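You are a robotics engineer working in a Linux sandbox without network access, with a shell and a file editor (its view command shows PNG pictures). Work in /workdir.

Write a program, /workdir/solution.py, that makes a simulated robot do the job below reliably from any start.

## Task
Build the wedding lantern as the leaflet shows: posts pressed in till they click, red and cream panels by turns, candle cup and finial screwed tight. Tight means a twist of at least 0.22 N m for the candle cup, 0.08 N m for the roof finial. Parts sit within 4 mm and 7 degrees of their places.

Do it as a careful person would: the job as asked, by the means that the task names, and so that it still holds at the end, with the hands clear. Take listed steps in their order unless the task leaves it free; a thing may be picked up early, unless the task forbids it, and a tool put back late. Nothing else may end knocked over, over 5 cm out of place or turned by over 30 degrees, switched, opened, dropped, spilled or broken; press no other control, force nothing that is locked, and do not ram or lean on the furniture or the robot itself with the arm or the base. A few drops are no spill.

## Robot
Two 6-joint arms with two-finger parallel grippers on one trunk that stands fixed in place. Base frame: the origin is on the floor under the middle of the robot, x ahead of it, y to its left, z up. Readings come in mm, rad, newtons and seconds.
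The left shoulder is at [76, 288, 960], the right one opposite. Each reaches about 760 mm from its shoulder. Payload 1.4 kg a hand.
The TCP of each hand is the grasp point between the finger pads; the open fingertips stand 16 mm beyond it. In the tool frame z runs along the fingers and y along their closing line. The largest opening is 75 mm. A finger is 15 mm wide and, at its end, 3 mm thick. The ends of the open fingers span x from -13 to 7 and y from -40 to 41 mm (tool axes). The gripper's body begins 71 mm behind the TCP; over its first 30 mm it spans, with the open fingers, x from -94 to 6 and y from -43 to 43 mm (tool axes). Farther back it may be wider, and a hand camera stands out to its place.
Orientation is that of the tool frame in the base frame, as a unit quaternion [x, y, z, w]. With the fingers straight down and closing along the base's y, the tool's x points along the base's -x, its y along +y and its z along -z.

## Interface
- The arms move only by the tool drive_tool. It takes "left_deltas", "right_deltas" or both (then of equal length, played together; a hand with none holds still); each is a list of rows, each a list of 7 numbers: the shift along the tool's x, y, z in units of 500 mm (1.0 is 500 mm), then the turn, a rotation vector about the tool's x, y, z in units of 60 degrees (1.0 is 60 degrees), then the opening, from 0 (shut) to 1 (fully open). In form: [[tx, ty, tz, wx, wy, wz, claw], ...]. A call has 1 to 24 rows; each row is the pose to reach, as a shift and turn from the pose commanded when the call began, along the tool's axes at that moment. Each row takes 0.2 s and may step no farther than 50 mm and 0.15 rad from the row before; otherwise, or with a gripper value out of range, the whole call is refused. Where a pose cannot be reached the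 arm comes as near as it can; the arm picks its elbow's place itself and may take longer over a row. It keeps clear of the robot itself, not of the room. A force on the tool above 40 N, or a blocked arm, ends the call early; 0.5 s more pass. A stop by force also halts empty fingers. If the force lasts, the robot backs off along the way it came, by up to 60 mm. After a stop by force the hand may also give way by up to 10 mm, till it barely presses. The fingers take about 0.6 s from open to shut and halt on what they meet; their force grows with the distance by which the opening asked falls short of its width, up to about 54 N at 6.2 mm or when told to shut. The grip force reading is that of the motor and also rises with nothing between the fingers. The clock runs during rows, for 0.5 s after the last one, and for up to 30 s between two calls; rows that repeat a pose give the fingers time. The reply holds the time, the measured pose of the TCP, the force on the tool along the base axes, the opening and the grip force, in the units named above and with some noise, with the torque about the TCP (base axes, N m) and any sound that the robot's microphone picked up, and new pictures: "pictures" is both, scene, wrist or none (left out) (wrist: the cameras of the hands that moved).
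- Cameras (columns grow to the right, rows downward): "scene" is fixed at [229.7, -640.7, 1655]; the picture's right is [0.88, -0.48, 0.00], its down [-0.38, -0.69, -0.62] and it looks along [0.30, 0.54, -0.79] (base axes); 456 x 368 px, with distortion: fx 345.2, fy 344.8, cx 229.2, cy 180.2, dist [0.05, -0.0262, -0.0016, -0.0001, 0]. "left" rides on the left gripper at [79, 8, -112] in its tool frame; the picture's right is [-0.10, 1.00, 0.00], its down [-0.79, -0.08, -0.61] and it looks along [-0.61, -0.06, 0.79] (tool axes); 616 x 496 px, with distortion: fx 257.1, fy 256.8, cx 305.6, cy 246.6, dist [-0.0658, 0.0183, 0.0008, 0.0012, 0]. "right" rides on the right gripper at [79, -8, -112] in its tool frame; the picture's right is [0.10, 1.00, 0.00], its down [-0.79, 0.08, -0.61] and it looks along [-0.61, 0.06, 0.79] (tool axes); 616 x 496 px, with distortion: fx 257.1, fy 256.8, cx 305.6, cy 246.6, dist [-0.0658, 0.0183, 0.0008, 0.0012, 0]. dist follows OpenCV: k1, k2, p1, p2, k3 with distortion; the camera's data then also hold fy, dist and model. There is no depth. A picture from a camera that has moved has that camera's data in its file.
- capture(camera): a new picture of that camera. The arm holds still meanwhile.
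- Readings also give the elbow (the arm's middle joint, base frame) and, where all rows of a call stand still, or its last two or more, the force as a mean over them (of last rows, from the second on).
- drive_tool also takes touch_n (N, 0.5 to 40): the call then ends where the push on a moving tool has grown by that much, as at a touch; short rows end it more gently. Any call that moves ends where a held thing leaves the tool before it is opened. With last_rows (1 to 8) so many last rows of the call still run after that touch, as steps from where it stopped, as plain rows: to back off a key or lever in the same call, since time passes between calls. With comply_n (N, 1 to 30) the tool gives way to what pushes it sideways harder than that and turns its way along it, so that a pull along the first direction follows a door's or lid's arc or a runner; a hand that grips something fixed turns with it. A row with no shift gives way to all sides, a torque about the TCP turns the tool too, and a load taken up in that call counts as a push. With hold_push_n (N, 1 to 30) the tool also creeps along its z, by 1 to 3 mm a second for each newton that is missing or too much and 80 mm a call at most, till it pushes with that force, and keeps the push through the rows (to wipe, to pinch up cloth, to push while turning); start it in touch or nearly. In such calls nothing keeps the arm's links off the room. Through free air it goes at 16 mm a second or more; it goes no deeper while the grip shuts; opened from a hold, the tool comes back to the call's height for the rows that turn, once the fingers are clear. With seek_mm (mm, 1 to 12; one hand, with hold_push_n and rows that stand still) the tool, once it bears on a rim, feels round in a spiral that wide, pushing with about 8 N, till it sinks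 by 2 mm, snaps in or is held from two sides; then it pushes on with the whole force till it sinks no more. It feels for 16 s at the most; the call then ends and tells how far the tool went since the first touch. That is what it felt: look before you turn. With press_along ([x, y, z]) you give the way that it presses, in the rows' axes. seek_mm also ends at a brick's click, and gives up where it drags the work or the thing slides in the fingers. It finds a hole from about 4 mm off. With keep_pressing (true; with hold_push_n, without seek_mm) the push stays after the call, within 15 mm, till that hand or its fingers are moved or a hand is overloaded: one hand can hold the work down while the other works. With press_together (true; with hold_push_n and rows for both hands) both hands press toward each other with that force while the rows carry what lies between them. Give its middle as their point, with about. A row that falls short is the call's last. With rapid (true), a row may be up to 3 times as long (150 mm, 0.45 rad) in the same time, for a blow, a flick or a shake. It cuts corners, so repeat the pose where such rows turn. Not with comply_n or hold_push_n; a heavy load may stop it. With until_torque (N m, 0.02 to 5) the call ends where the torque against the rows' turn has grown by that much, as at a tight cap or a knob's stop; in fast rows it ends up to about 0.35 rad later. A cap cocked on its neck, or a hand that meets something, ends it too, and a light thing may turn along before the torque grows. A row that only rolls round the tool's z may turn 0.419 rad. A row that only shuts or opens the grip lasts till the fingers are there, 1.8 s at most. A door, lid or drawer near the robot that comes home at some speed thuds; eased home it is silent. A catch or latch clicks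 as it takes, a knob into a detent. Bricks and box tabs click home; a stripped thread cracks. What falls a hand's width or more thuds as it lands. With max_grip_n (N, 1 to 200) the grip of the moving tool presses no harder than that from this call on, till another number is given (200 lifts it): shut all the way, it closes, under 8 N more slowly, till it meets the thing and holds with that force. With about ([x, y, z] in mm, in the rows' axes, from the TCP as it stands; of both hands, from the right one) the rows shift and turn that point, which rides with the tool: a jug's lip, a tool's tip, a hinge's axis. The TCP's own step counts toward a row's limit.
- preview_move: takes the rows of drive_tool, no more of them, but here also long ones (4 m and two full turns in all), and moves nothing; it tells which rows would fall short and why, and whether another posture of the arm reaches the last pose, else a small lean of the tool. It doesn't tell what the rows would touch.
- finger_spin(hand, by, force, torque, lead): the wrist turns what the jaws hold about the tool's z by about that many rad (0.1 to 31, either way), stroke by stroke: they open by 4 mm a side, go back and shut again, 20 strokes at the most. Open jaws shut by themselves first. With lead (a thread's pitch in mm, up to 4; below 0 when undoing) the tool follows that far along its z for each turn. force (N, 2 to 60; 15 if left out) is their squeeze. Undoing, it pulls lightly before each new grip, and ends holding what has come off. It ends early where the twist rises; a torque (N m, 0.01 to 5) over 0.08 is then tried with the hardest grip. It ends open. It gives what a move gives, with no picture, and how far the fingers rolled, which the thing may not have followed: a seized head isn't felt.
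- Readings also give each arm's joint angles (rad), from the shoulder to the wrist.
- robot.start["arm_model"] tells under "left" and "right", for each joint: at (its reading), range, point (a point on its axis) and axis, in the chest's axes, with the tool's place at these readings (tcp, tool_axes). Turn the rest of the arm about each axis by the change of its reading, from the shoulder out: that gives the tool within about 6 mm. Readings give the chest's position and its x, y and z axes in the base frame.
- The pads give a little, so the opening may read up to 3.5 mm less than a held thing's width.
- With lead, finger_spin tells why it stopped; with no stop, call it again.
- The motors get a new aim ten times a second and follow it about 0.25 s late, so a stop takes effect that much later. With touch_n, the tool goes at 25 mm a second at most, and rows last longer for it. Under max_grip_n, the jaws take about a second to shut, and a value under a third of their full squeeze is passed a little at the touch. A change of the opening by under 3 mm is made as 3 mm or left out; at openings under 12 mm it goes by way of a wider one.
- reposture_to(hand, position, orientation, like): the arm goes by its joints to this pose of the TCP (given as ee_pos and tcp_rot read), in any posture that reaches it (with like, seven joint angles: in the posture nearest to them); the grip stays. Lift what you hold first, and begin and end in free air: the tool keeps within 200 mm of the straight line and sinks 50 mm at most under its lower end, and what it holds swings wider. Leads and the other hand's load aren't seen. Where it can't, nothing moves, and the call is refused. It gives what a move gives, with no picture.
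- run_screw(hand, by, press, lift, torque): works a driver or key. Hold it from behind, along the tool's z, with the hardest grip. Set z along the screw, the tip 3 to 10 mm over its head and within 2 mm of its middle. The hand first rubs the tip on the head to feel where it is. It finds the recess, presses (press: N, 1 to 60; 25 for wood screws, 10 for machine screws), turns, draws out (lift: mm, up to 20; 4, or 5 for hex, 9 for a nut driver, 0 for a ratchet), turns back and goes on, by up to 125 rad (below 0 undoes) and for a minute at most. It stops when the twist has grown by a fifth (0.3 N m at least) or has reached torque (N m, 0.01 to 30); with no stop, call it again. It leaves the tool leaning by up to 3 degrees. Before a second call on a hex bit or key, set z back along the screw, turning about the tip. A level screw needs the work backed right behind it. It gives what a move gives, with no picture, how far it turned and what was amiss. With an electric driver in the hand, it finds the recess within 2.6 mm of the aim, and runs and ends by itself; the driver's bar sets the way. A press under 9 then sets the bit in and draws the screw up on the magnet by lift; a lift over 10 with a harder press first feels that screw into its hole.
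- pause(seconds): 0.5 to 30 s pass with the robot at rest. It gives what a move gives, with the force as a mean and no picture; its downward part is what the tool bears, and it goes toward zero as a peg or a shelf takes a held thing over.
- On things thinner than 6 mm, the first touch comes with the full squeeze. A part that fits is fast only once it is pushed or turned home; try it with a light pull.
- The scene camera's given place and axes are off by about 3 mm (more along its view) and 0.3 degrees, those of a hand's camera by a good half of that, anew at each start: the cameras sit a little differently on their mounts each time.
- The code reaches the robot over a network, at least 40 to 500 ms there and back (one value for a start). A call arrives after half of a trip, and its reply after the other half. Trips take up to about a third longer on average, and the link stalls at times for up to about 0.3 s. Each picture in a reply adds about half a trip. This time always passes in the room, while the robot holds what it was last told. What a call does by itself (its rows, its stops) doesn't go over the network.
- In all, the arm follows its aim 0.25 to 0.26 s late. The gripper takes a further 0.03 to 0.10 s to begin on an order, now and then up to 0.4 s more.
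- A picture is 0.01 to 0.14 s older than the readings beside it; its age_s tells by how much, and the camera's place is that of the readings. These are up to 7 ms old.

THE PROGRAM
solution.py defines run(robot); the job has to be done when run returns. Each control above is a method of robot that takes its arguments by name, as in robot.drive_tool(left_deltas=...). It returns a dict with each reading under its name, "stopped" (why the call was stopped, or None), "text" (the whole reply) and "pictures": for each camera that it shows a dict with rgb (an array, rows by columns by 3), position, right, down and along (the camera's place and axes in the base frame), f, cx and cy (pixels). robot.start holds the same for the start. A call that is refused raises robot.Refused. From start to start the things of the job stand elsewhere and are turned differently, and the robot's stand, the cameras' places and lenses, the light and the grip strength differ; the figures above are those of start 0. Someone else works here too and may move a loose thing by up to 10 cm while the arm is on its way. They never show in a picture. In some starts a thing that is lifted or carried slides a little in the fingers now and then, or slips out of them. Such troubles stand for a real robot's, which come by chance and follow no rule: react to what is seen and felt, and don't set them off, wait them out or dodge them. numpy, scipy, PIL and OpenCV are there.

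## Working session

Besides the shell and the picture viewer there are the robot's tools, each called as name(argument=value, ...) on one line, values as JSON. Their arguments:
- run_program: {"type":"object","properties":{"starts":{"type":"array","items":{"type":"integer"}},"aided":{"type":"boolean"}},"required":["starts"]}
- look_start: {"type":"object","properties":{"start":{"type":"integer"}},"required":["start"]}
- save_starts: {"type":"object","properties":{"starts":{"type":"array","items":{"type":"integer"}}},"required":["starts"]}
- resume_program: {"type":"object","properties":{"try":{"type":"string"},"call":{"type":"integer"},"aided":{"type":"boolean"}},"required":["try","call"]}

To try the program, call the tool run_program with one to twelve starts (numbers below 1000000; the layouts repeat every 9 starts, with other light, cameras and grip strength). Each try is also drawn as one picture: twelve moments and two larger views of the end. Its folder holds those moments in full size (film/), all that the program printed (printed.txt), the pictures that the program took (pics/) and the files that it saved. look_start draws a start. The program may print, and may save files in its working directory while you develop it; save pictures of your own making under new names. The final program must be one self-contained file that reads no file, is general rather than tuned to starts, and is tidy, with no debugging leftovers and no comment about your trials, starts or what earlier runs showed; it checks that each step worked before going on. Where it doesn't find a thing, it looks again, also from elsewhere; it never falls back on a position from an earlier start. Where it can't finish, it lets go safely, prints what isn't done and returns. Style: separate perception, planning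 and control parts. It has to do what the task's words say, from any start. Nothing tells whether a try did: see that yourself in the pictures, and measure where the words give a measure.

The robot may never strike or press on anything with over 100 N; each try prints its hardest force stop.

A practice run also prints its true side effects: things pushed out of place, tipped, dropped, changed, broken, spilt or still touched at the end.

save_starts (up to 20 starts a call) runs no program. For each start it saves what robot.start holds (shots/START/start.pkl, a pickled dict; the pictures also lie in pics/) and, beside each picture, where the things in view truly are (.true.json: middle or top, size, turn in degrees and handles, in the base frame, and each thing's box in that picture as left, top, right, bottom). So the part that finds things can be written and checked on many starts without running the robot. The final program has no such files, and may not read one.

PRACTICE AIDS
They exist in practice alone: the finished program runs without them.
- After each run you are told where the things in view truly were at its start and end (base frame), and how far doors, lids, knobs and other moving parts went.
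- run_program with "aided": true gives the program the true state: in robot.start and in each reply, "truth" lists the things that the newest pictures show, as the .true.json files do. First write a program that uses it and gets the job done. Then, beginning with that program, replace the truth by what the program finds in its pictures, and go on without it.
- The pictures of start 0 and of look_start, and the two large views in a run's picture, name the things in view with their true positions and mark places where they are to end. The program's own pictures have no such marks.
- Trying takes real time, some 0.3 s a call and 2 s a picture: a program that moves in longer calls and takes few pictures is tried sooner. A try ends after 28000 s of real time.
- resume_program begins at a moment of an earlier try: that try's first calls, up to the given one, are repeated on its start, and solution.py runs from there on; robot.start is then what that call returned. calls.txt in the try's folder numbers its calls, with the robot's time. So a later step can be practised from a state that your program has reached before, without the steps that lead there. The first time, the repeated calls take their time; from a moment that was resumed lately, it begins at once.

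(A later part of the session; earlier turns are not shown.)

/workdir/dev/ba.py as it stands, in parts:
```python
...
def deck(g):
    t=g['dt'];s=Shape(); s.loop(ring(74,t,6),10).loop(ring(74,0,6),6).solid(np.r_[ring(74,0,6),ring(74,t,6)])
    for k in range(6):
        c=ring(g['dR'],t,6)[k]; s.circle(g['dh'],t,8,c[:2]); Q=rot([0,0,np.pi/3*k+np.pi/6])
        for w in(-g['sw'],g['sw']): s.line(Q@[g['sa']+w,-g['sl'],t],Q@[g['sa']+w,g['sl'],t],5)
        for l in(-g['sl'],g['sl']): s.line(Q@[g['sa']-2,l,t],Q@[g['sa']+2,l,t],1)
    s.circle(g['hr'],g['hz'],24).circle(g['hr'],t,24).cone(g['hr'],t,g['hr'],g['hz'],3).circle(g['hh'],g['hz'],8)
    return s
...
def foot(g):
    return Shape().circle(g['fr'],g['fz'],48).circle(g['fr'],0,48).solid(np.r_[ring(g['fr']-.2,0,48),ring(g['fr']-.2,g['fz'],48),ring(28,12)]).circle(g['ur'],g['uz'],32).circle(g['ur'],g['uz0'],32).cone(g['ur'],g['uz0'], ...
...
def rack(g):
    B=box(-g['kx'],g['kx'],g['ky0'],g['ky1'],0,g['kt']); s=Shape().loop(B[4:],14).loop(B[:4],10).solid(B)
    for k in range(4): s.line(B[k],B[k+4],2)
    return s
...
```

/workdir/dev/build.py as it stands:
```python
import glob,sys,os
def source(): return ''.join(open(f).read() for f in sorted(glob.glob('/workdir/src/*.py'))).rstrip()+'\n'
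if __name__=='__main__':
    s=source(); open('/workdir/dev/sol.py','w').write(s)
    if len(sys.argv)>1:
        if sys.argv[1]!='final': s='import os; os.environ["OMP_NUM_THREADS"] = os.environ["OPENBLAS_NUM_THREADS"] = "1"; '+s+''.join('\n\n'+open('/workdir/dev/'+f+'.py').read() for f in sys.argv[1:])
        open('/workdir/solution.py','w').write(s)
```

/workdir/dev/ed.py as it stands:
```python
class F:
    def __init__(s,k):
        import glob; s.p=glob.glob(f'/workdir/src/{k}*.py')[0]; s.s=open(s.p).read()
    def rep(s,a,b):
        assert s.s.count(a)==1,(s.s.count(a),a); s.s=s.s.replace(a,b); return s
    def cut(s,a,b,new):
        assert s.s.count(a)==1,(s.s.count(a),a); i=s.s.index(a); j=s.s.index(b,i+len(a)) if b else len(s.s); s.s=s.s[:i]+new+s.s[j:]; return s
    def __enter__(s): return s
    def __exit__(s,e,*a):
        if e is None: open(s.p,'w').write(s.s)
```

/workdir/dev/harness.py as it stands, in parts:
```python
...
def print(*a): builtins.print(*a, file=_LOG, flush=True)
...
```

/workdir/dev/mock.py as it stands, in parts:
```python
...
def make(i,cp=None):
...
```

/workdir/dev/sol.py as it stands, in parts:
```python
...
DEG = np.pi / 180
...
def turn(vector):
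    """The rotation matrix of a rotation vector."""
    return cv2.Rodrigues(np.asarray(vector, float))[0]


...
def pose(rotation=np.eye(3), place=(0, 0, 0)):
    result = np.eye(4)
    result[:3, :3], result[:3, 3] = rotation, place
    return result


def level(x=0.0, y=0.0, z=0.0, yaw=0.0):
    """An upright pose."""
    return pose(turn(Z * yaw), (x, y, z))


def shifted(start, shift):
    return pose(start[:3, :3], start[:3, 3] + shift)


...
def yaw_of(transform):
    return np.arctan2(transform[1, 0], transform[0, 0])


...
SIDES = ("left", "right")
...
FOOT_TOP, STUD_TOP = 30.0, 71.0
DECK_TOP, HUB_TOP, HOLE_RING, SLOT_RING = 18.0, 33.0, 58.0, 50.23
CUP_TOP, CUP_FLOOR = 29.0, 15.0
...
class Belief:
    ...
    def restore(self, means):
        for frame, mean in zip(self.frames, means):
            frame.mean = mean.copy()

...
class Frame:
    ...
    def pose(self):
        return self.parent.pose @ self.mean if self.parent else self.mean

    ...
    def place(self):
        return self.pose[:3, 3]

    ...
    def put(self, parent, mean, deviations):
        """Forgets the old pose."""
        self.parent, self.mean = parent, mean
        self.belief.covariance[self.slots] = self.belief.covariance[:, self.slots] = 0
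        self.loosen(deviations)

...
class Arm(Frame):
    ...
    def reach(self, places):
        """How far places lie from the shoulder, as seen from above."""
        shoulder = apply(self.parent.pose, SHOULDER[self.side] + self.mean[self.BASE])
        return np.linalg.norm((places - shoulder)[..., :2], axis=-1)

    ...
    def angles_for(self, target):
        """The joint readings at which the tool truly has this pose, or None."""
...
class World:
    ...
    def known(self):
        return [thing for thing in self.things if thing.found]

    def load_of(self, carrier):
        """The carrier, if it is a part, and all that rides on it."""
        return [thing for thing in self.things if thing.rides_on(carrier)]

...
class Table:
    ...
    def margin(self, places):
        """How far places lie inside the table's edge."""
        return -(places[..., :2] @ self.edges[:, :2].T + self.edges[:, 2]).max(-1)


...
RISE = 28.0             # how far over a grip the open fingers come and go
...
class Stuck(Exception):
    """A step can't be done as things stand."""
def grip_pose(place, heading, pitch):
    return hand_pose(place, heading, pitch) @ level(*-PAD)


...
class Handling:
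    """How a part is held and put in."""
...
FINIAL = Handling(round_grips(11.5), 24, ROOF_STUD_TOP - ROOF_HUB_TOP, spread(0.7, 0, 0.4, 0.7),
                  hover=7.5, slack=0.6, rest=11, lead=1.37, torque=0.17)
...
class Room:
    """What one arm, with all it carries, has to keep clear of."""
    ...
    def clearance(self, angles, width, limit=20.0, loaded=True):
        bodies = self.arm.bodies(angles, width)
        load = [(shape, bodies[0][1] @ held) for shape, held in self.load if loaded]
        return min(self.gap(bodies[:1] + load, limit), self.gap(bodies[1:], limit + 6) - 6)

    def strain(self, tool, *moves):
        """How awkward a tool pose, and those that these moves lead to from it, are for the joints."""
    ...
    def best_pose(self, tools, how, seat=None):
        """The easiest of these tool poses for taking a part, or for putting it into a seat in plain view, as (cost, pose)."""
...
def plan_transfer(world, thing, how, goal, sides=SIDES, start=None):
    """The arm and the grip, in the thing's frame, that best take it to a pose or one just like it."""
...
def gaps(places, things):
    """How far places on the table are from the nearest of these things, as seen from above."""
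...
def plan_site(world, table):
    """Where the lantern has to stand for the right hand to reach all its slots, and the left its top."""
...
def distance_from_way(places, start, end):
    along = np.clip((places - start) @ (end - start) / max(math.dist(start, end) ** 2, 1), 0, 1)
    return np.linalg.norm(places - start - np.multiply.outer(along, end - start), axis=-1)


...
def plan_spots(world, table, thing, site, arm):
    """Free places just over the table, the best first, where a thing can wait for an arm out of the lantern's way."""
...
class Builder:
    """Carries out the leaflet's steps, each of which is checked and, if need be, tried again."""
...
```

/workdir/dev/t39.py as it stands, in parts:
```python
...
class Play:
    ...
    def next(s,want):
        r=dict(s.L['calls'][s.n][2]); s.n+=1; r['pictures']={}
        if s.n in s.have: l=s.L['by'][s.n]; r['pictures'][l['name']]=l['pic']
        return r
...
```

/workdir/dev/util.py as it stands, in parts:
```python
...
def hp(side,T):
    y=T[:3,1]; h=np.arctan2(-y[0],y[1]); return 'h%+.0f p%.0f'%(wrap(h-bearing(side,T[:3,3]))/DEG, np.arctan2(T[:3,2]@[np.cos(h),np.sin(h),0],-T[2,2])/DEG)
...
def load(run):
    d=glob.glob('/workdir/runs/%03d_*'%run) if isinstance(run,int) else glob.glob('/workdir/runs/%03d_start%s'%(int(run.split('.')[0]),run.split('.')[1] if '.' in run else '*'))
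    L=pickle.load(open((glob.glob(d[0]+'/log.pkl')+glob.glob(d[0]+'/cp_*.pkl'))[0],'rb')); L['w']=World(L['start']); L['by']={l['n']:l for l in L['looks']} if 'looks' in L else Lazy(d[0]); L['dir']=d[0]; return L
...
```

```bash
cd /workdir/src; cat a_geometry.py b_shapes.py
```

```text
"""Builds the wedding lantern: deck, candle cup, candle, posts, panels, crown, roof and finial.

The readings of the arms are off by degrees, so one Kalman filter holds the errors of the
arms and cameras together with the poses of all parts, and every picture refines it by fitting
the parts' edges. Units are mm, rad and N. Poses are 4 x 4 matrices; twists are (turn, shift).
"""
import collections
import contextlib
import dataclasses
import functools
import itertools
import math

import cv2
import numpy as np
from scipy.linalg import block_diag
from scipy.sparse.csgraph import dijkstra
from scipy.spatial import ConvexHull
from scipy.spatial.transform import Rotation

# ======================================================================================
# Geometry
# ======================================================================================

DEG = np.pi / 180
X, Y, Z = np.eye(3)


def turn(vector):
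    """The rotation matrix of a rotation vector."""
    return cv2.Rodrigues(np.asarray(vector, float))[0]


def turn_vector(matrix):
    return Rotation.from_matrix(matrix[:3, :3]).as_rotvec()


def pose(rotation=np.eye(3), place=(0, 0, 0)):
    result = np.eye(4)
    result[:3, :3], result[:3, 3] = rotation, place
    return result


def level(x=0.0, y=0.0, z=0.0, yaw=0.0):
    """An upright pose."""
    return pose(turn(Z * yaw), (x, y, z))


def shifted(start, shift):
    return pose(start[:3, :3], start[:3, 3] + shift)


def inverse(transform):
    back = transform[:3, :3].T
    return pose(back, -back @ transform[:3, 3])


def apply(transform, points):
    return np.asarray(points, float) @ transform[:3, :3].T + transform[:3, 3]


def adjoint(transform):
    """Carries a twist from the axes of a pose to those of its parent."""
    rotation = transform[:3, :3]
    result = np.zeros((6, 6))
    result[:3, :3] = result[3:, 3:] = rotation
    result[3:, :3] = np.cross(transform[:3, 3], rotation.T).T
    return result


def between(first, second, share):
    """The pose at a share of the straight way from one pose to another."""
    rotation = turn(turn_vector(first)) @ turn(turn_vector(inverse(first) @ second) * share)
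    return pose(rotation, first[:3, 3] + (second - first)[:3, 3] * share)


def unit(vectors):
    return vectors / np.maximum(np.linalg.norm(vectors, axis=-1, keepdims=True), 1e-12)


def wrap(angle, period=2 * np.pi):
    return (angle + period / 2) % period - period / 2


def yaw_of(transform):
    return np.arctan2(transform[1, 0], transform[0, 0])


def tilt_of(transform):
    return np.arccos(np.clip(transform[2, 2], -1, 1))


def ring(radius, z, count=20):
    angles = np.arange(count) * 2 * np.pi / count
    return np.c_[radius * np.cos(angles), radius * np.sin(angles), np.full(count, float(z))]


def box(xs, ys, zs):
    return np.array(list(itertools.product(xs, ys, zs)), float)


# ======================================================================================
# Arm kinematics
# ======================================================================================

SIDES = ("left", "right")
SHOULDER = {"left": np.array([60.0, 300, 960]), "right": np.array([60.0, -300, 960])}
MIRROR = {"left": -1, "right": 1}
JOINT_LOW = np.array([-2.583, -1.536, 0.45, -1.536, 0.035, -2.059])
JOINT_HIGH = np.array([3.019, 2.059, 3.054, 1.536, 3.107, 2.059])
SHOULDER_STEP, UPPER_ARM, FOREARM, WRIST_STEP = 20.0, 264.0, (245.0, 60.0), 74.0
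TCP_FROM_WRIST = np.array([44.0, 0, 166.3])
TOOL_IN_FLANGE = turn(Y * np.pi / 2)
PAD = np.array([0.0, 0, 9])                             # the point of the pads that is put on a thing
FULL_OPENING = 75.0
STIFFNESS = np.array([250, 250, 250, 10, 10, 10.0])     # of the joints, N m per rad


def joint_frames(side, angles):
    """The frames of the six joints and of the tool, and the joints' axes."""
    mirror = MIRROR[side]
    chain = ((SHOULDER[side], Z * mirror, 0), (X * SHOULDER_STEP, Y, 0),
             (Z * UPPER_ARM, Y, np.pi / 2), ((FOREARM[0], 0, FOREARM[1]), Y, 0),
             (X * WRIST_STEP, -Z * mirror, np.pi / 2), ((0, 0, 0), X * mirror, 0))
    frame, frames, axes = np.eye(4), [], []
    for (step, axis, zero), angle in zip(chain, angles):
        frame = frame @ pose(turn(axis * (angle - zero)), step)
        frames.append(frame)
        axes.append(frame[:3, :3] @ axis)
    frames.append(frame @ pose(TOOL_IN_FLANGE, TOOL_IN_FLANGE @ TCP_FROM_WRIST))
    return np.array(frames), np.array(axes)


def tool_pose(side, angles):
    return joint_frames(side, angles)[0][-1]


def joint_angles(side, tool):
    """The elbow-up joint angles for a tool pose, or None where it is too far away."""
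    mirror = MIRROR[side]
    wrist = apply(tool, -TCP_FROM_WRIST) - SHOULDER[side]
    azimuth = np.arctan2(wrist[1], wrist[0])
    flange = turn(-Z * azimuth) @ tool[:3, :3] @ TOOL_IN_FLANGE.T
    dip = np.arctan2(-flange[2, 0], flange[0, 0])
    swing = np.arcsin(np.clip(flange[1, 0], -1, 1))
    rest = (turn(Y * dip) @ turn(Z * swing)).T @ flange
    out = np.hypot(wrist[0], wrist[1]) - SHOULDER_STEP - WRIST_STEP * np.cos(dip)
    up = wrist[2] + WRIST_STEP * np.sin(dip)
    forearm = np.hypot(*FOREARM)
    cosine = (out ** 2 + up ** 2 - UPPER_ARM ** 2 - forearm ** 2) / (2 * UPPER_ARM * forearm)
    if abs(cosine) > 1:
        return None
    bend = np.arccos(cosine)
    lean = np.arctan2(out, up) - np.arctan2(forearm * np.sin(bend), UPPER_ARM + forearm * cosine)
    elbow = bend + np.arctan2(FOREARM[1], FOREARM[0])
    return np.array([mirror * azimuth, lean, elbow, dip - lean - elbow + np.pi / 2,
                     np.pi / 2 - mirror * swing, mirror * np.arctan2(rest[2, 1], rest[1, 1])])


def joint_margin(angles):
    """How far the nearest joint is from its limit."""
    if angles is None:
        return -1.0
    return min((angles - JOINT_LOW).min(), (JOINT_HIGH - angles).min())


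def pushing(side, tool, force, point):
    """The command that makes the soft joints push with a force at a point while the tool stays put."""
    angles = joint_angles(side, tool)
    if angles is None:
        return tool
    frames, axes = joint_frames(side, angles)
    torques = (np.cross(point - frames[:6, :3, 3], force) * axes).sum(1) / 1000
    return tool_pose(side, np.clip(angles + torques / STIFFNESS, JOINT_LOW, JOINT_HIGH))


def hand_pose(place, heading, pitch):
    """A tool pose with a level closing line and the fingers pitched from down toward a heading."""
    return pose(turn(Z * heading) @ turn(Y * (np.pi - pitch)), place)


def bearing(side, place):
    """The direction from a shoulder to a place."""
    return np.arctan2(place[1] - SHOULDER[side][1], place[0] - SHOULDER[side][0])


# ======================================================================================
# Shapes of the parts and of the robot
# ======================================================================================

TABLE_Z = 740.0
FOOT_TOP, STUD_TOP = 30.0, 71.0
DECK_TOP, HUB_TOP, HOLE_RING, SLOT_RING = 18.0, 33.0, 58.0, 50.23
CUP_TOP, CUP_FLOOR = 29.0, 15.0
POST_FOOT, POST_SHOULDER, POST_TOP = 12.0, 116.5, 128.0
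PANEL_TOP, SLOT_DEPTH = 116.0, 13.0
CROWN_SEAT, CROWN_TOP = 123.5, 16.0
ROOF_SEAT, ROOF_HUB_TOP, ROOF_STUD_TOP = 7.5, 55.5, 64.0
RACK_TOP = 26.0


class Shape:
    """What a thing looks like (edges, outlines of cones, coloured spots) and the room it takes."""

    def __init__(self, period=0.0, thin=np.zeros(3)):
        self.period = period            # the turn after which it looks the same; 0 if round
        self.thin = thin                # the axes along which it is too thin for its size to tell its distance
        self.edges, self.faces, self.cones, self.spots, self.solids = [], [], [], [], []
        self.cloud, self.middle, self.radius = np.zeros((0, 3)), np.zeros(3), 0.0
        self.lie = np.eye(4)            # the pose of the upright shape in this one

    def line(self, start, end, count, dark=False, faint=False):
        """A straight edge. Dark: its left side, seen from above, is the darker. Faint: it may not show."""
        start, end = np.array(start, float), np.array(end, float)
        for share in np.arange(1, count + 1) / (count + 1):
            self.edges.append(np.r_[start + share * (end - start), unit(end - start), dark, faint])
        return self

    def loop(self, corners, count, **kind):
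        for start, end in zip(corners, np.roll(corners, -1, 0)):
            self.line(start, end, count, **kind)
        return self

    def sided(self, middle, normal, least, marks):
        """Edges that show only where the cosine between a normal and the way to the eye exceeds a least value."""
        self.faces.append((middle, normal, least, marks.edges))
        return self

    def face(self, corners, counts):
        """A bright, flat patch in a dark frame; its corners run clockwise as seen from its front."""
        patch = Shape()
        for start, end, count in zip(corners, np.roll(corners, -1, 0), counts):
            patch.line(start, end, count, dark=True)
        return self.sided(corners.mean(0), unit(np.cross(corners[2] - corners[1], corners[1] - corners[0])), 0.2, patch)

    def circle(self, radius, z, count, middle=(0, 0), dark=False, faint=False):
        for x, y, _ in ring(1, 0, count):
            self.edges.append([middle[0] + radius * x, middle[1] + radius * y, z, -y, x, 0, dark, faint])
        return self

    def brink(self, radius, z, count):
        """The top edge of a plain disc, which shows only on its far side."""
        for outward in ring(1, 0, count):
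            point, way = outward * radius + Z * z, np.cross(Z, outward)
            self.sided(point, -outward, -0.05, Shape().line(point - way, point + way, 1))
        return self

    def uprights(self, corners, height, count):
        """The upright edges of a plate, which show only from the side."""
        for corner in corners:
            self.sided(corner, -Z, -0.5, Shape().line(corner, corner + Z * height, count, faint=True))
        return self

    def cone(self, low_radius, low, high_radius, high, count):
        self.cones.append((low_radius, low, high_radius, high, count))
        sides = 12 if max(low_radius, high_radius) < 8 else 24
        return self.solid(np.r_[ring(low_radius, low, sides), ring(high_radius, high, sides)])

    def solid(self, corners):
        """A convex body, kept as its planes and as points along its ridges."""
        corners = np.array(corners, float)
        hull = ConvexHull(corners)
        self.solids.append(np.unique(np.round(hull.equations, 5), axis=0))
        points = [corners]
        for face, (triangle, others) in enumerate(zip(hull.simplices, hull.neighbors)):
            for corner, other in enumerate(others):
                if other > face and hull.equations[face, :3] @ hull.equations[other, :3] < 0.999:
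                    start, end = corners[np.delete(triangle, corner)]
                    points.append(np.linspace(start, end, int(np.linalg.norm(end - start) / 8) + 2))
        cloud = np.vstack([self.cloud] + points)
        self.cloud = cloud[np.unique(np.round(cloud / 3), axis=0, return_index=True)[1]]
        self.middle = (cloud.min(0) + cloud.max(0)) / 2
        self.radius = np.linalg.norm(cloud - self.middle, axis=1).max()
        return self

    def paint(self, colour, points):
        """Spots that show a colour from wherever the thing is seen."""
        self.spots.append((colour, np.array(points, float).reshape(-1, 3)))
        return self

    @property
    def colour(self):
        return self.spots[0][0]

    def outline(self, eye):
        """Rows of point, direction, dark and faint for the edges as seen from a place."""
        rows = list(self.edges)
        for middle, normal, least, edges in self.faces:
            rows += edges if unit(eye - middle) @ normal > least else []
        for low_radius, low, high_radius, high, count in self.cones:
            slope = (high_radius - low_radius) / (high - low)
            cosine = (low_radius + slope * (eye[2] - low)) / max(np.hypot(eye[0], eye[1]), 1e-6)
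            for sign in (-1, 1) if abs(cosine) < 1 else ():
                angle = np.arctan2(eye[1], eye[0]) + sign * np.arccos(cosine)
                outward = np.array([np.cos(angle), np.sin(angle), 0])
                start, end = outward * low_radius + Z * low, outward * high_radius + Z * high
                rows += Shape().line(start, end, count).edges
        return np.array(rows)

    def hides(self, eye, points, grown, spare):
        """Which points lie behind this shape, grown a little, by more than a spare distance."""
        lengths = np.linalg.norm(points - eye, axis=1)
        rays = (points - eye) / lengths[:, None]
        hidden = np.zeros(len(points), bool)
        near = np.linalg.norm(np.cross(rays, self.middle - eye), axis=1) < self.radius + grown
        for planes in self.solids if near.any() else ():
            slopes = rays[near] @ planes[:, :3].T
            cuts = (grown - planes[:, :3] @ eye - planes[:, 3]) / np.where(slopes, slopes, 1e-9)
            enters = np.where(slopes < 0, cuts, 0).max(1)
            leaves = np.where(slopes >= 0, cuts, np.inf).min(1)
            hidden[near] |= (enters < leaves) & (enters < lengths[near] - spare)
        return hidden

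    def distance(self, points, limit):
        """The least distance of the points from this shape, up to a limit; below 0 inside it."""
        points = points[np.linalg.norm(points - self.middle, axis=1) < self.radius + limit]
        if not len(points):
            return limit
        return min([limit] + [(points @ planes[:, :3].T + planes[:, 3]).max(1).min()
                              for planes in self.solids])


class Tipped(Shape):
    """A round shape as it lies on the table when its top has tipped toward x by an angle in degrees."""

    def __init__(self, upright, tilt):
        super().__init__(2 * np.pi * (tilt < 180))
        self.upright, self.lie = upright, pose(turn(Y * tilt * DEG)) @ level(*-upright.middle)
        self.lie[2, 3] -= apply(self.lie, upright.cloud)[:, 2].min()
        self.cloud, self.middle, self.radius = apply(self.lie, upright.cloud), apply(self.lie, upright.middle), upright.radius
        self.solids = [planes @ inverse(self.lie) for planes in upright.solids]
        self.spots = [(colour, points if colour == "table" else apply(self.lie, points)) for colour, points in upright.spots]

    def outline(self, eye):
        rows = self.upright.outline(apply(inverse(self.lie), eye))
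        return np.c_[apply(self.lie, rows[:, :3]), rows[:, 3:6] @ self.lie[:3, :3].T, rows[:, 6:]]


def foot_shape():
    shape = Shape().brink(68, 5, 48).circle(68, 0, 48)
    shape.solid(np.r_[ring(67.8, 0, 48), ring(67.8, 5, 48), ring(28, 12, 48)]).cone(28, 12, 23, 21, 0)
    shape.brink(34, FOOT_TOP, 32).circle(34, 26, 32, faint=True).cone(23, 21, 34, 26, 0).cone(34, 26, 34, FOOT_TOP, 0)
    shape.cone(3.9, FOOT_TOP, 3.9, STUD_TOP, 8).circle(3.9, STUD_TOP, 8).circle(3.9, FOOT_TOP, 8)
    shape.paint("grey", ring(60, 5, 12)).paint("grey", ring(22, FOOT_TOP, 6))
    return shape.paint("brass", [Z * 45, Z * 60]).paint("table", ring(84, 0, 12))


def deck_shape():
    shape = Shape(np.pi / 3).loop(ring(74, DECK_TOP, 6), 10).loop(ring(74, 0.3, 6), 8)
    shape.uprights(ring(74, 0, 6), DECK_TOP, 5).solid(np.r_[ring(74, 0, 6), ring(74, DECK_TOP, 6)])
    for index, hole in enumerate(ring(HOLE_RING, 0, 6)):
        slot = apply(slot_pose(index), box((-2.8, 2.8), (-20.5, 20.5), [SLOT_DEPTH]))
        marks = Shape().line(slot[2], slot[3], 6, dark=True).line(slot[1], slot[0], 6, dark=True)
        shape.sided(hole + Z * DECK_TOP, Z, 0.2, marks.circle(4.4, DECK_TOP, 8, hole, dark=True))
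    shape.circle(16.2, HUB_TOP, 24).circle(16.2, DECK_TOP, 24).circle(4.4, HUB_TOP, 8, dark=True)
    shape.cone(16.2, DECK_TOP, 16.2, HUB_TOP, 3)
    shape.paint("dark wood", ring(58, DECK_TOP, 12)).paint("dark wood", ring(38, DECK_TOP, 6))
    return shape.paint("brass", ring(10, HUB_TOP, 6)).paint("table", ring(92, 0, 12))


def hole_pose(index):
    """Where a post sits in the deck."""
    return level(yaw=index * np.pi / 3) @ level(HOLE_RING, 0, DECK_TOP - POST_FOOT + 0.5)


def slot_pose(index):
    """Where a panel sits in the deck; its x points outward."""
    return level(yaw=(index + 0.5) * np.pi / 3) @ level(SLOT_RING, 0, DECK_TOP - SLOT_DEPTH)


def cup_shape():
    shape = Shape().circle(20, CUP_TOP, 32).circle(16.2, CUP_TOP, 32, faint=True).circle(19, 11, 32, faint=True)
    shape.cone(19.8, 17, 19.9, CUP_TOP, 4).cone(19, 11, 19.8, 17, 1).circle(12, 0, 20).cone(12, 0, 12, 11, 2)
    shape.circle(4.2, 0, 10).paint("brass", ring(18, CUP_TOP, 10)).paint("brass", Z * 18)
    return shape.paint("table", ring(36, 14, 8))


def candle_shape():
    shape = Shape().circle(15.5, 0, 24).circle(15.2, 38.2, 24).cone(15.5, 0, 15.5, 38, 6)
    shape.cone(1.8, 38, 3.8, 45, 1).cone(3.8, 45, 0.5, 56, 3)
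    shape.paint("white", np.r_[ring(9, 10, 4), ring(9, 24, 4)])
    return shape.paint("table", ring(40, 15, 8))


def finial_shape():
    shape = Shape().circle(12, 0, 24).circle(12, 15, 24, faint=True).cone(12, 0, 12, 15, 5)
    shape.cone(12, 15, 4, 20, 0).cone(4, 20, 7, 26, 0).cone(7, 26, 5.4, 29.5, 1).cone(5.4, 29.5, 0.5, 34.6, 2)
    shape.circle(3.3, 0, 8).paint("brass", ring(7, 9, 6)).paint("brass", Z * 22)
    return shape.paint("table", ring(24, 6, 8))


def post_shape():
    shape = Shape(thin=X + Y).cone(2, 0, 3.9, 4, 2).cone(3.9, 4, 3.9, POST_FOOT, 3).circle(2, 0.2, 12)
    shape.cone(6.4, POST_FOOT, 6.4, 25, 3).cone(6.3, 25, 6.4, 46, 3).cone(6.45, 46, 6.45, POST_SHOULDER, 10)
    shape.circle(6.4, POST_FOOT - 0.3, 16).circle(6.4, 27.4, 12, faint=True).circle(6.45, POST_SHOULDER, 12)
    shape.cone(3.4, POST_SHOULDER, 3.4, 122.5, 1).cone(3.4, 122.5, 1.1, POST_TOP, 2).circle(1.1, POST_TOP, 6)
    return shape.paint("dark wood", np.outer(np.linspace(25, 105, 6), Z))


def panel_shape(colour):
    corners = box((-2.5, 2.5), (-20, 20), (0, PANEL_TOP))
    shape = Shape(np.pi, thin=X).solid(corners).loop(corners[[1, 5, 7, 3]], 5).loop(corners[[0, 4, 6, 2]], 5)
    for low in (0, 2, 4, 6):
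        shape.line(corners[low], corners[low + 1], 12)
    for yaw in (0, np.pi):
        shape.face(apply(level(yaw=yaw), box([2.5], (-17, 17), (18.55, 110.6))[[0, 1, 3, 2]]), (18, 8, 18, 8))
    return shape.paint(colour, box([0], (-10, 10), (35, 55, 80, 100)))


def crown_shape():
    outer, inner = ring(74, 0, 6), ring(46.3, 0, 6)
    shape = Shape(np.pi / 3).loop(outer, 8).loop(outer + Z * CROWN_TOP, 10)
    shape.loop(inner, 5).loop(inner + Z * CROWN_TOP, 8).uprights(outer, CROWN_TOP, 4)
    for index, hole in enumerate(ring(HOLE_RING, 0, 6)):
        shape.circle(4.3, CROWN_TOP, 8, hole, dark=True)
        wall = np.r_[outer[[index - 1, index]], inner[[index - 1, index]]]
        shape.solid(np.r_[wall, wall + Z * CROWN_TOP])
    shape.paint("dark wood", ring(56, 12, 12)).paint("table", ring(14, 8, 5))
    return shape.paint("table", ring(92, 0, 12))


def roof_shape():
    rim, eaves, waist, neck = ring(84, 9, 6), ring(84, 12.5, 6), ring(46, 22, 6), ring(15, 40, 6)
    shape = Shape(np.pi / 3).loop(eaves, 10).solid(np.r_[rim, eaves, waist]).solid(np.r_[waist, neck])
    shape.circle(12.8, ROOF_HUB_TOP, 20).circle(12.8, 40, 20).cone(12.8, 40, 12.8, ROOF_HUB_TOP, 4)
    shape.cone(3, ROOF_HUB_TOP, 3, ROOF_STUD_TOP, 2).circle(3, ROOF_STUD_TOP, 8)
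    shape.solid(np.r_[ring(44, 0, 6), ring(44, 9, 6)])
    shape.paint("red", ring(62, 17, 13)).paint("red", ring(38, 26, 7))
    return shape.paint("brass", ring(5, 50, 3)).paint("table", ring(98, 4, 12))


def rack_shape():
    corners = box((-155, 155), (-60, 60), (0, RACK_TOP))
    shape = Shape(2 * np.pi).solid(corners).loop(corners[[1, 5, 7, 3]], 14).loop(corners[[0, 4, 6, 2]], 10)
    for low in (0, 2, 4, 6):
        shape.line(corners[low], corners[low + 1], 2)
    shape.paint("light wood", box(np.linspace(-148, 148, 9), (-53, 10, 54), [RACK_TOP]))
    shape.paint("table", box(np.linspace(-140, 140, 5), (-85, 85), [10]))
    shape.paint("table", box((-180, 180), (-40, 0, 40), [10]))
    for index in range(6):
        shape.paint("dark wood", apply(post_in_rack(index), [Z * 90]))
        shape.paint("red" if index < 3 else "white", apply(panel_in_rack(index), [Z * 95]))
    return shape


def post_in_rack(index):
    return level(54 * index - 135, 44, RACK_TOP - POST_FOOT)


def panel_in_rack(index):
    return level(54 * index - 135, -27, 5)


@functools.cache
def gripper_shape(width):
    """The fingers at an opening, the gripper's body and its camera, in the tool frame."""
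    shape = Shape()
    finger = np.array([[5, 0, 16], [-5, 0, 16], [5, 3, 16], [-5, 3, 16], [-20, 0, 0], [8, 8, -5],
                       [7, 0, -66], [7, 23, -60], [-42, 0, -42], [-42, 12, -42]], float)
    root = box((-44, 7), (0, 22), (-78, -60))
    for sign in (-1, 1):
        for part in (finger, root):
            shape.solid((part + Y * width / 2) * [1, sign, 1])
    shape.solid(box((-94, 6), (-44, 44), (-101, -71)))
    return shape.solid(np.r_[ring(34, -101, 12), ring(34, -190, 12)] - X * TCP_FROM_WRIST[0])


CAMERA_SHAPE = Shape().solid(box((68, 108), (-28, 28), (-142, -106))).solid(box((-10, 80), (-14, 14), (-160, -130)))
LINK_SHAPES = {1: Shape().solid(box((-42, 42), (-42, 42), (-40, UPPER_ARM + 40))),
               2: Shape().solid(box((-40, FOREARM[0] + 35), (-40, 40), (-10, FOREARM[1] + 40))),
               3: Shape().solid(box((-35, WRIST_STEP + 38), (-45, 45), (-45, 75)))}
```

```bash
cd /workdir/dev; cat mock.py; python3 build.py; cat > t60.py <<'EOF'
from util import *
c=pickle.load(open('/workdir/runs/035_start87/cp_s3.pkl','rb'))
class R: start=c['start']; Refused=KeyError
b=Builder(R); w=b.world; restore(w,c['snap'])
print({t.name:t.place.round() for t in w.loose}, yaw_of(w.rack.pose)/DEG)
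f=w.finial; f.put(None,level(575,-214.2,740),np.zeros(6))
print('gaps',gaps(f.place[None],[w.rack]),gaps(f.place[None],[w.deck]),[a.reach(f.place) for a in w.arms.values()])
how=FINIAL
for side in SIDES:
    room=Room(w,side,[f],with_other_arm=False); out=[]
    for pen,group in how.grips:
        for g in group:
            tool=f.pose@g
            if room.strain(tool,Z*RISE)<np.inf:
                st=((tool, how.width), (tool, how.opening), (shifted(tool,Z*14), how.opening), (shifted(tool, Z*28), how.opening))
                out.append((min(room.clearance(room.arm.angles_for(wh),wd,8.,loaded=False) for wh,wd in st),hp(side,tool)))
    print(side,len(out),[(round(a,1),h) for a,h in sorted(out)[::-1][:8]])
site=plan_site(w,b.table); print(site, distance_from_way(f.place,w.foot.place,site), f.shape.radius)
t=time.time(); print(plan_transfer(w,f,how,next(plan_spots(w,b.table,f,site,w.arms['left']))),time.time()-t, len(list(plan_spots(w,b.table,f,site,w.arms['left']))))
EOF
OMP_NUM_THREADS=1 python3 t60.py
```

```text
"""planning-only dry run: the belief is the truth"""
import os; os.environ['OMP_NUM_THREADS']=os.environ['OPENBLAS_NUM_THREADS']='1'
from util import *
import sys,traceback,builtins
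class Refused(Exception): pass
class Mock:
    Refused=Refused
    def __init__(s,start):
        s.start=start; s.t=0; s.n=0; s.pics=0; s.tool={k:pose(Rotation.from_quat(start[k+'_tcp_rot']).as_matrix(),start[k+'_ee_pos']) for k in SIDES}; s.width={k:75. for k in SIDES}; s.least=9; s.minel=9
    def note(s,k,q): s.minel=min(s.minel,q[2]/DEG)
    def reply(s,text='',mom=0):
        s.n+=1; r=dict(stopped=None,text=text+'snap'*any(p.is_held and s.b.world.deck in p.haunts for p in s.b.world.posts),time_s=s.t,pictures={})
        for k in SIDES:
            q=joint_angles(k,s.tool[k]); r.update({k+'_ee_pos':s.tool[k][:3,3],k+'_tcp_rot':Rotation.from_matrix(s.tool[k][:3,:3]).as_quat(),k+'_width':s.width[k],k+'_joint angles':np.insert(q,2,0),k+'_moment':[0,0,mom],k+'_wrist_force':[0,0,0]})
        return r
    def reposture_to(s,**a): s.t+=1; return s.reply()
    def drive_tool(s,pictures=None,**a):
        mom=0; w=s.b.world
        for k in SIDES:
            rows=a.get(k+'_deltas')
            if not rows: continue
            T0=s.tool[k]; s.t+=.2*len(rows)+.8
            for row in rows:
                T=T0@pose(turn(np.array(row[3:6])*60*DEG),np.array(row[:3])*500); m=joint_margin(joint_angles(k,T)); s.least=min(s.least,m)
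                if m<-.03: return s.reply('out of reach')
                s.note(k,joint_angles(k,T)); arm=w.arms[k]; pad=apply(arm.bodies(joint_angles(k,T))[0][1],PAD)
                hows={w.deck:DECK,w.cup:CUP,w.candle:CANDLE,w.crown:CROWN,w.roof:ROOF,w.finial:FINIAL,**{p:POST for p in w.posts},**{p:PANEL for p in w.panels}}
                near=min(hows,key=lambda t:abs(np.linalg.norm(apply(inverse(t.pose),pad)-Z*hows[t].height)-52*(t is w.crown))) if row[6]==0 else None
                if near and s.width[k]<=hows[near].width and hows[near].torque and isinstance(near.parent,Thing):
                    seat=HUB_TOP if near is w.cup else ROOF_HUB_TOP; near.mean=near.mean.copy()
                    near.mean[2,3]+=turn_vector(T@inverse(s.tool[k]))[2]/2/np.pi*1.25
                    if near.mean[2,3]<=seat: near.mean[2,3]=seat; mom=1.5
                new=hows[near].width-1 if near else row[6]*75
                if abs(new-s.width[k])>3: s.t+=.7
                s.width[k]=new; s.tool[k]=T
        return s.reply(mom=mom)
class V:
    def __init__(s,h): s.world=h.world; s.name=h.side; s.camera=h.world.cameras[h.side]
def view(h,*a): h.drive([h.aim]); h.robot.pics+=1; return V(h)
def patch(verbose):
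    sol.Hand.view=view; sol.rel=rel
    sol.observe=lambda v,first=(),skipped=():{t:True for t in v.world.known()}
    sol.track=lambda v,ts:{t:True for t in ts}
    sol.follow_slip=lambda *a:True; sol.follow_lean=lambda *a:0.
    sol.detect=lambda *a,**k:True
    sol.print=(lambda *a:print(*a)) if verbose else (lambda *a:None if str(a[0]).startswith(' ') and 'stroke' not in a[0] else print('    !',*a))
    def off(self,hand,thing,base,seat):
        o=inverse(base.pose@seat)@thing.pose
        if thing.name in('candle cup','finial'): o[2,3]=5
        return o
    sol.Builder.offset_in_contact=off
    if os.path.exists('mock_more.py'): exec(open('mock_more.py').read(),globals())
def make(i,cp=None):
    if cp:
        c=pickle.load(open('/workdir/runs/%s.pkl'%cp,'rb')); r=Mock(c['start']); b=r.b=Builder(r); restore(b.world,c['snap'])
        for k,h in b.hands.items(): r.tool[k]=h.aim=h.arm.reading; h.opening=c['hands'][k][2]; r.width[k]=h.arm.width
        return b
    rg=np.random.default_rng(i); s,tr=shot(i%18); r=Mock(s); b=r.b=Builder(r); w=b.world; L=layout(i%18)
    sh=rg.normal(size=2)*4
    for t,u in zip(w.loose,L.loose): t.put(None,shifted(u.pose,[*sh,0]),np.zeros(6))
    for t in w.things: t.found=True
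    w.belief.frames[0].mean=pose(turn(np.array([0,-.7,0])*DEG+rg.normal(size=3)*.3*DEG),np.r_[14+sh[0],sh[1],-1]+rg.normal(size=3)*[3,3,2])
    for a in w.arms.values(): a.mean[:6]=np.clip(rg.normal(size=6),-2,2)*np.array([1.2,1,1,3,2,2.5])*DEG; a.mean[7:10]=np.array([.4,0,.8])*DEG
    return b
def play(b,first=None,trace=False):
    steps=b.steps(); names=[n for n,_ in steps]; t0=time.process_time(); out=[]
    for n,a in steps[names.index(first) if first else 0:]:
        t=b.robot.t
        if trace:
            try: a()
            except Stuck: traceback.print_exc(); return
        elif not b.attempt(n,a): print('  FAILED',n); break
        out.append("%.0f/%.0f"%(b.robot.t-t,b.robot.minel)); b.robot.minel=99
    else: b.let_go()
    print('  t %.0f calls %d pics %d cpu %.0f least %.2f'%(b.robot.t,b.robot.n,b.robot.pics,time.process_time()-t0,b.robot.least),' '.join(out),flush=True)
if __name__=='__main__':
    patch(False)
    for i in map(int,sys.argv[1:]): print(i); play(make(i))
{'rack': array([ 469., -372.,  740.]), 'foot': array([601., -56., 740.]), 'deck': array([601., -56., 770.]), 'roof': array([709., 213., 740.]), 'crown': array([545., 351., 740.]), 'candle cup': array([601., -56., 803.]), 'candle': array([601., -56., 818.]), 'finial': array([ 546., -177.,  740.])} -99.44669234288662
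gaps [18.32] [87.34] [np.float64(732.539197939937), np.float64(533.1474462919216)]
left 11 [(np.float64(-43.8), 'h+5 p65'), (np.float64(-43.8), 'h-5 p65'), (np.float64(-56.7), 'h+15 p70'), (np.float64(-56.7), 'h+5 p70'), (np.float64(-56.7), 'h-5 p70'), (np.float64(-56.7), 'h-15 p70'), (np.float64(-69.1), 'h+25 p75'), (np.float64(-69.1), 'h+5 p75')]
right 212 [(np.float64(-1.0), 'h-70 p35'), (np.float64(-1.3), 'h-70 p30'), (np.float64(-1.5), 'h-60 p45'), (np.float64(-1.5), 'h-80 p30'), (np.float64(-1.5), 'h-80 p25'), (np.float64(-1.6), 'h-70 p25'), (np.float64(-1.8), 'h-80 p20'), (np.float64(-1.8), 'h-60 p40')]
[470. -95. 740.] 144.3349337210281 21.054453210663063
(None, None) 1.6291429996490479 167
```

```bash
cd /workdir/dev; python3 - <<'EOF'
from ed import F
with F('e') as f:
    f.rep('''def can_bring(world, thing, how, goal, sides=SIDES):''','''def can_take(world, thing, how):
    """Whether a hand holds a thing, or has the room and the reach to take it."""
    rooms = [Room(world, side, world.load_of(thing), with_other_arm=False) for side in SIDES]
    return thing.is_held or any(room.best_pose([thing.pose @ grip for grip in group], how)[0] < np.inf
                                for _, group in how.grips for room in rooms)


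def can_bring(world, thing, how, goal, sides=SIDES):''')
EOF
python3 build.py; cat > t61.py <<'EOF'
from mock import *
import sys
for i in map(int,sys.argv[1:]):
    b=make(i); w=b.world; rg=np.random.default_rng(i)
    w.deck.put(w.foot,level(z=FOOT_TOP),np.zeros(6))
    for t in (w.cup,w.candle,w.finial):
        home=t.mean.copy(); n=bad=0; L=[]
        while n<25:
            t.mean=home; p=t.place+turn(Z*rg.uniform(0,6.3))@X*rg.uniform(10,100); r=np.linalg.norm(t.shape.cloud[:,:2],axis=1).max()
            oth=[u for u in w.known() if u is not t and (u.parent is None or u is w.deck)]
            if b.table.margin(p)>r and gaps(p[None],oth)[0]>r+2:
                t.mean=shifted(home,p-t.place); n+=1
                if not can_take(w,t,b.handlings[t]):
                    u=min(oth,key=lambda u:gaps(p[None],[u])[0]); L.append((u.name,round(gaps(p[None],[u])[0]-r),round(min(a.reach(p) for a in w.arms.values()))))
        t.mean=home; print(i,t.name,len(L),L,flush=True)
        if t is w.cup: t.put(w.deck,level(z=HUB_TOP),np.zeros(6))
        if t is w.candle: t.put(w.cup,level(z=CUP_FLOOR),np.zeros(6))
EOF
(timeout 550 python3 t61.py 0 1 2 3 4 > /tmp/a.txt &  timeout 550 python3 t61.py 5 6 7 8 > /tmp/b.txt; wait); cat /tmp/a.txt /tmp/b.txt
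```

```text
0 candle cup 0 []
0 candle 0 []
0 finial 1 [('foot', 8, 542)]
1 candle cup 0 []
1 candle 0 []
1 finial 1 [('rack', 3, 479)]
2 candle cup 0 []
2 candle 0 []
2 finial 0 []
3 candle cup 0 []
3 candle 0 []
3 finial 0 []
4 candle cup 0 []
4 candle 0 []
4 finial 0 []
5 candle cup 0 []
5 candle 0 []
5 finial 0 []
6 candle cup 0 []
6 candle 0 []
6 finial 3 [('rack', 15, 511), ('rack', 8, 490), ('deck', 2, 520)]
7 candle cup 0 []
7 candle 0 []
7 finial 0 []
8 candle cup 0 []
8 candle 0 []
8 finial 5 [('foot', 5, 568), ('foot', 16, 562), ('foot', 11, 565), ('rack', 31, 592), ('rack', 5, 570)]
```

```bash
cd /workdir/dev; python3 - <<'EOF'
from ed import F
with F('e') as f:
    f.rep('''def panel_grips():''','''def knob_grips():
    """Grips on the finial's knob, which lets the fingers lean to either side."""
    return [(pitch / 40 + abs(lean) / 15, [level(z=26, yaw=heading * DEG) @ pose(turn(X * lean * DEG)) @ grip_pose((0, 0, 0), 0, pitch * DEG)
                                           for heading in range(0, 360, 10)])
            for pitch in range(10, 70, 10) for lean in (-26, -13, 0, 13, 26)]


def panel_grips():''')
    f.rep('''    torque: float = 0.0         # to which it is tightened, in N m
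''','''    torque: float = 0.0         # to which it is tightened, in N m
    cramped: object = None      # how it is brought into the open from where there is no room for these grips
''')
    f.rep('''FINIAL = Handling(''','''KNOB = Handling(knob_grips(), 14, 8, np.zeros(6), squeeze=25, spare=14)
FINIAL = Handling(''')
    f.rep('''lead=1.37, torque=0.17)''','''lead=1.37, torque=0.17, cramped=KNOB)''')
with F('g') as f:
    f.rep('''        spot = next((spot for spot in spots if can_bring(self.world, thing, how, spot)), None)
''','''        while not can_take(self.world, thing, how):
            how = how.cramped
            if how is None:
                raise Stuck(f"there is no room to take the {thing.name}")
        spot = next((spot for spot in spots if can_bring(self.world, thing, how, spot)), None)
''')
EOF
python3 build.py; sed -i 's/for t in (w.cup,w.candle,w.finial):/w.cup.put(w.deck,level(z=HUB_TOP),np.zeros(6)); w.candle.put(w.cup,level(z=CUP_FLOOR),np.zeros(6))\n    for t in (w.finial,):/; s/n<25/n<60/; s/L.append((u.name,/L.append((can_take(w,t,KNOB),u.name,/' t61.py
(timeout 550 python3 t61.py 0 1 2 3 4 > /tmp/a.txt &  timeout 550 python3 t61.py 5 6 7 8 > /tmp/b.txt; wait); cat /tmp/a.txt /tmp/b.txt; sed -i 's/how=FINIAL/how=KNOB/' t60.py;  OMP_NUM_THREADS=1 python3 t60.py; cat w.py
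```

```text
0 finial 4 [(True, 'foot', 11, 559), (True, 'rack', 18, 540), (False, 'foot', 2, 551), (True, 'foot', 20, 554)]
1 finial 1 [(True, 'rack', 4, 506)]
2 finial 1 [(True, 'rack', 9, 463)]
3 finial 2 [(True, 'deck', 2, 506), (True, 'foot', 7, 520)]
4 finial 2 [(True, 'rack', 6, 459), (True, 'deck', 13, 472)]
5 finial 1 [(False, 'deck', 5, 493)]
6 finial 1 [(True, 'rack', 15, 511)]
7 finial 0 []
8 finial 10 [(True, 'foot', 7, 560), (True, 'foot', 8, 582), (True, 'foot', 10, 563), (True, 'deck', 14, 536), (True, 'deck', 17, 542), (True, 'foot', 5, 568), (True, 'foot', 16, 562), (True, 'foot', 11, 565), (True, 'rack', 31, 592), (True, 'rack', 5, 570)]
{'rack': array([ 469., -372.,  740.]), 'foot': array([601., -56., 740.]), 'deck': array([601., -56., 770.]), 'roof': array([709., 213., 740.]), 'crown': array([545., 351., 740.]), 'candle cup': array([601., -56., 803.]), 'candle': array([601., -56., 818.]), 'finial': array([ 546., -177.,  740.])} -99.44669234288662
gaps [18.32] [87.34] [np.float64(732.539197939937), np.float64(533.1474462919216)]
left 4 [(np.float64(-24.7), 'h-15 p63'), (np.float64(-24.7), 'h+15 p63'), (np.float64(-24.7), 'h+25 p63'), (np.float64(-24.7), 'h-25 p63')]
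right 415 [(8.0, 'h-30 p43'), (8.0, 'h-30 p33'), (8.0, 'h-20 p43'), (8.0, 'h-20 p33'), (8.0, 'h-10 p22'), (np.float64(7.7), 'h-40 p43'), (np.float64(6.8), 'h-30 p31'), (np.float64(6.6), 'h-60 p41')]
[470. -95. 740.] 144.3349337210281 21.054453210663063
('right', array([[-0.41,  0.77,  0.49, -4.43],
       [ 0.49,  0.64, -0.59,  5.28],
       [-0.77,  0.  , -0.64, 31.79],
       [ 0.  ,  0.  ,  0.  ,  1.  ]])) 1.3229925632476807 167
def script(robot):
    b = begin(robot); w = b.world; b.ATTEMPTS = 7
    go(b, None, 'finding the parts')
    def tell(t):
        h = max(b.hands.values(), key=lambda h: h.reply['time_s']); h.view('scene'); print('   TRUTH', tr(h, {'candle cup': 'cup', 'candle': 'battery', 'finial': 'finial'}[t.name]), 'believed', t.found, t.postures.index(t.shape), rel(t.pose), '#%d' % REC.n)
    def over(t, tilt):
        if not t.found: b.search(t)
        how = righting(t.shape, b.handlings[t])
        spots = [level(*t.place[:2], TABLE_Z + 3)] + [next(plan_spots(w, b.table, t, w.foot.place, a)) for a in w.arms.values()]
        rng = np.random.default_rng(int(t.place[0] * 100))
        b.set_aside(t, how, (s @ level(yaw=y * DEG) @ Tipped(t.postures[0], tilt).lie @ inverse(t.shape.lie) for s in spots for y in rng.permutation(np.arange(0, 360, 20))))
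        w.lose(t); tell(t)
    for t in (w.cup, w.candle, w.finial):
        print('STEP over', t.name); b.attempt('over', lambda: over(t, 64))
        if t is w.cup: print('STEP more'); b.attempt('over', lambda: over(t, 150))
        print('STEP right', t.name); b.attempt('right', lambda: (tell(t), b.find(t))); tell(t)
    b.let_go()
```

```bash
cd /workdir/src; grep -n "def take_hold" -A32 c_belief.py; grep -n "def follow_slip" -B30 -A40 d_vision.py
```

```text
324:def take_hold(arm, thing, grip, rolls):
325-    """Lets a thing ride on a hand, centred between the pads; held by a round part, it may roll between them."""
326-    thing.haunts[thing.parent] = thing.mean
327-    thing.attach(arm)
328-    thing.loosen(np.array([1.0 * DEG, 1.0 * DEG, 1.0 * DEG, 0.5, 1.5, 0.3]), grip)
329-    tool, link = inverse(thing.mean @ grip), adjoint(inverse(grip)) @ thing.twist_against(arm)
330-    held = block_diag([np.cross(Y, grip[2, :3]), grip[2, :3]], Y)       # the lean, turn and shift that the pads set
331-    arm.belief.measure(held @ link, held @ np.r_[turn_vector(tool), tool[:3, 3]], np.array([0.22 * DEG, 0.1 * DEG, 0.22]))
332-    thing.loosen(spread(0.3, 5, 0, 0) * rolls)
333-
334-
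335-def allow_for_slip(thing, size=1.0):
336-    """A held thing can swing and slide between the pads, and one that isn't thin can rock a little."""
337-    rock = 0.03 if thing.shape.thin.any() else 0.1
338-    thing.loosen(size * np.array([rock * DEG, 1.0 * DEG, rock * DEG, 0.5, rock / 2, 0.5]), inverse(thing.mean) @ level(*PAD))
339-
316-            root.loosen(spread(0, 3 * bool(root.shape.period), 8, 0))
317-            fit, outlines, _ = fit_edges(view, things)
318-    return fit, outlines
319-
320-
321-def track(view, things):
322-    """Fits things that stand on one another: True for the seen, False for the missed, None for the hidden."""
323-    fit, outlines = fit_freely(view, things)
324-    seen = dict.fromkeys(things)
325-    for outline in outlines:
326-        seen[outline.thing] = bool(outline.agreement() >= 0.5 and colour_share(view, outline.thing, "table") < 0.4)
327-    good = [outline for outline in outlines if seen[outline.thing]]
328-    if sum(map(len, good)) <= sum(map(len, outlines)) / 2:
329-        fit.undo()
330-        return {thing: verdict and False for thing, verdict in seen.items()}
331-    fit.improve(good, (0.7,))
332-    fit.keep()
333-    return seen
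334-
335-
336-def best_match(views, thing, poses, costs):
337-    """Of many poses near the believed one, that which the pictures bear out best for its cost."""
338-    support, count = 0.0, 10
339-    for outline in (Outline(view, thing) for view in views):
340-        if len(outline):
341-            points = outline.points @ poses[:, :3, :3].transpose(0, 2, 1) + poses[:, None, :3, 3]
342-            support, count = support + outline.support(outline.view.pixels(points)), count + len(outline)
343-    return poses[np.argmax(support / count - costs)]
344-
345-
346:def follow_slip(views, thing):
347-    """Finds a held thing in the pictures, where it may have swung or slid between the pads."""
348-    allow_for_slip(thing)
349-    with thing.belief.on_trial():
350-        fits = [fit_edges(view, [thing])[1:] for view in views]
351-    if any(outlines and score < 0.8 for outlines, score in fits):
352-        pads = thing.parent.pose @ level(*PAD)
353-        held = inverse(pads) @ thing.pose
354-        step = 0.8 / np.linalg.norm(apply(held, thing.shape.cloud), axis=1).max()
355-        swings = np.arange(-round(0.65 / step), round(0.65 / step) + 1) * step
356-        slides = box(range(-6, 7, 2), [0], range(-16, 7))
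357-        poses = np.repeat([pads @ pose(turn(Y * swing)) @ held for swing in swings], len(slides), 0)
358-        poses[:, :3, 3] += np.tile(slides @ [np.cross(pads[:3, 1], Z), pads[:3, 1], Z], (len(swings), 1))
359-        costs = np.add.outer((swings / 0.25) ** 2, (slides[:, 0] / 3) ** 2 + (slides[:, 2] / 10) ** 2).ravel() / 70
360-        thing.mean = inverse(thing.parent.pose) @ best_match(views, thing, poses, costs)
361-        thing.loosen(np.array([0, 1.5 * step, 0, 1.2, 0, 1.0]), inverse(thing.mean) @ level(*PAD))
362-    return any([track(view, [thing])[thing] for view in views])
363-
364-
365-def follow_lean(views, panel):
366-    """Finds how a panel leans in its slot, and tells how much higher than believed it stands."""
367-    changes = box(np.arange(-4, 4.1, 0.5) * DEG, (-1, 0, 1), np.arange(-1, 16, 0.5))
368-    poses = np.array([panel.pose @ pose(turn(Y * lean), (0, aside, up)) for lean, aside, up in changes])
369-    change = inverse(panel.pose) @ best_match(views, panel, poses, 0.03 * (changes[:, 2] > 2) + np.abs(changes[:, 0]) / 10)
370-    panel.mean = panel.mean @ pose(change[:3, :3], change[:3, 3] * (change[2, 3] > PANEL_PROUD))
371-    return change[2, 3]
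372-
373-
374-def observe(view, first=(), skipped=()):
375-    """Updates the belief from all that a view shows, and tells for each thing whether it was seen."""
376-    world, groups, seen = view.world, {}, {}
377-    things = [thing for thing in world.known()
378-              if thing not in skipped and (view.name == "scene" or view.scale(thing.root.place) > 0.55)]
379-    things.sort(key=lambda thing: (thing not in first, -thing.root.shape.radius * view.scale(thing.root.place)))
380-    for thing in things:
381-        if not (thing is world.foot and world.deck.parent is thing):
382-            groups.setdefault(thing.root, []).append(thing)
383-    for group in groups.values():
384-        seen.update(track(view, group))
385-    return seen
386-
```

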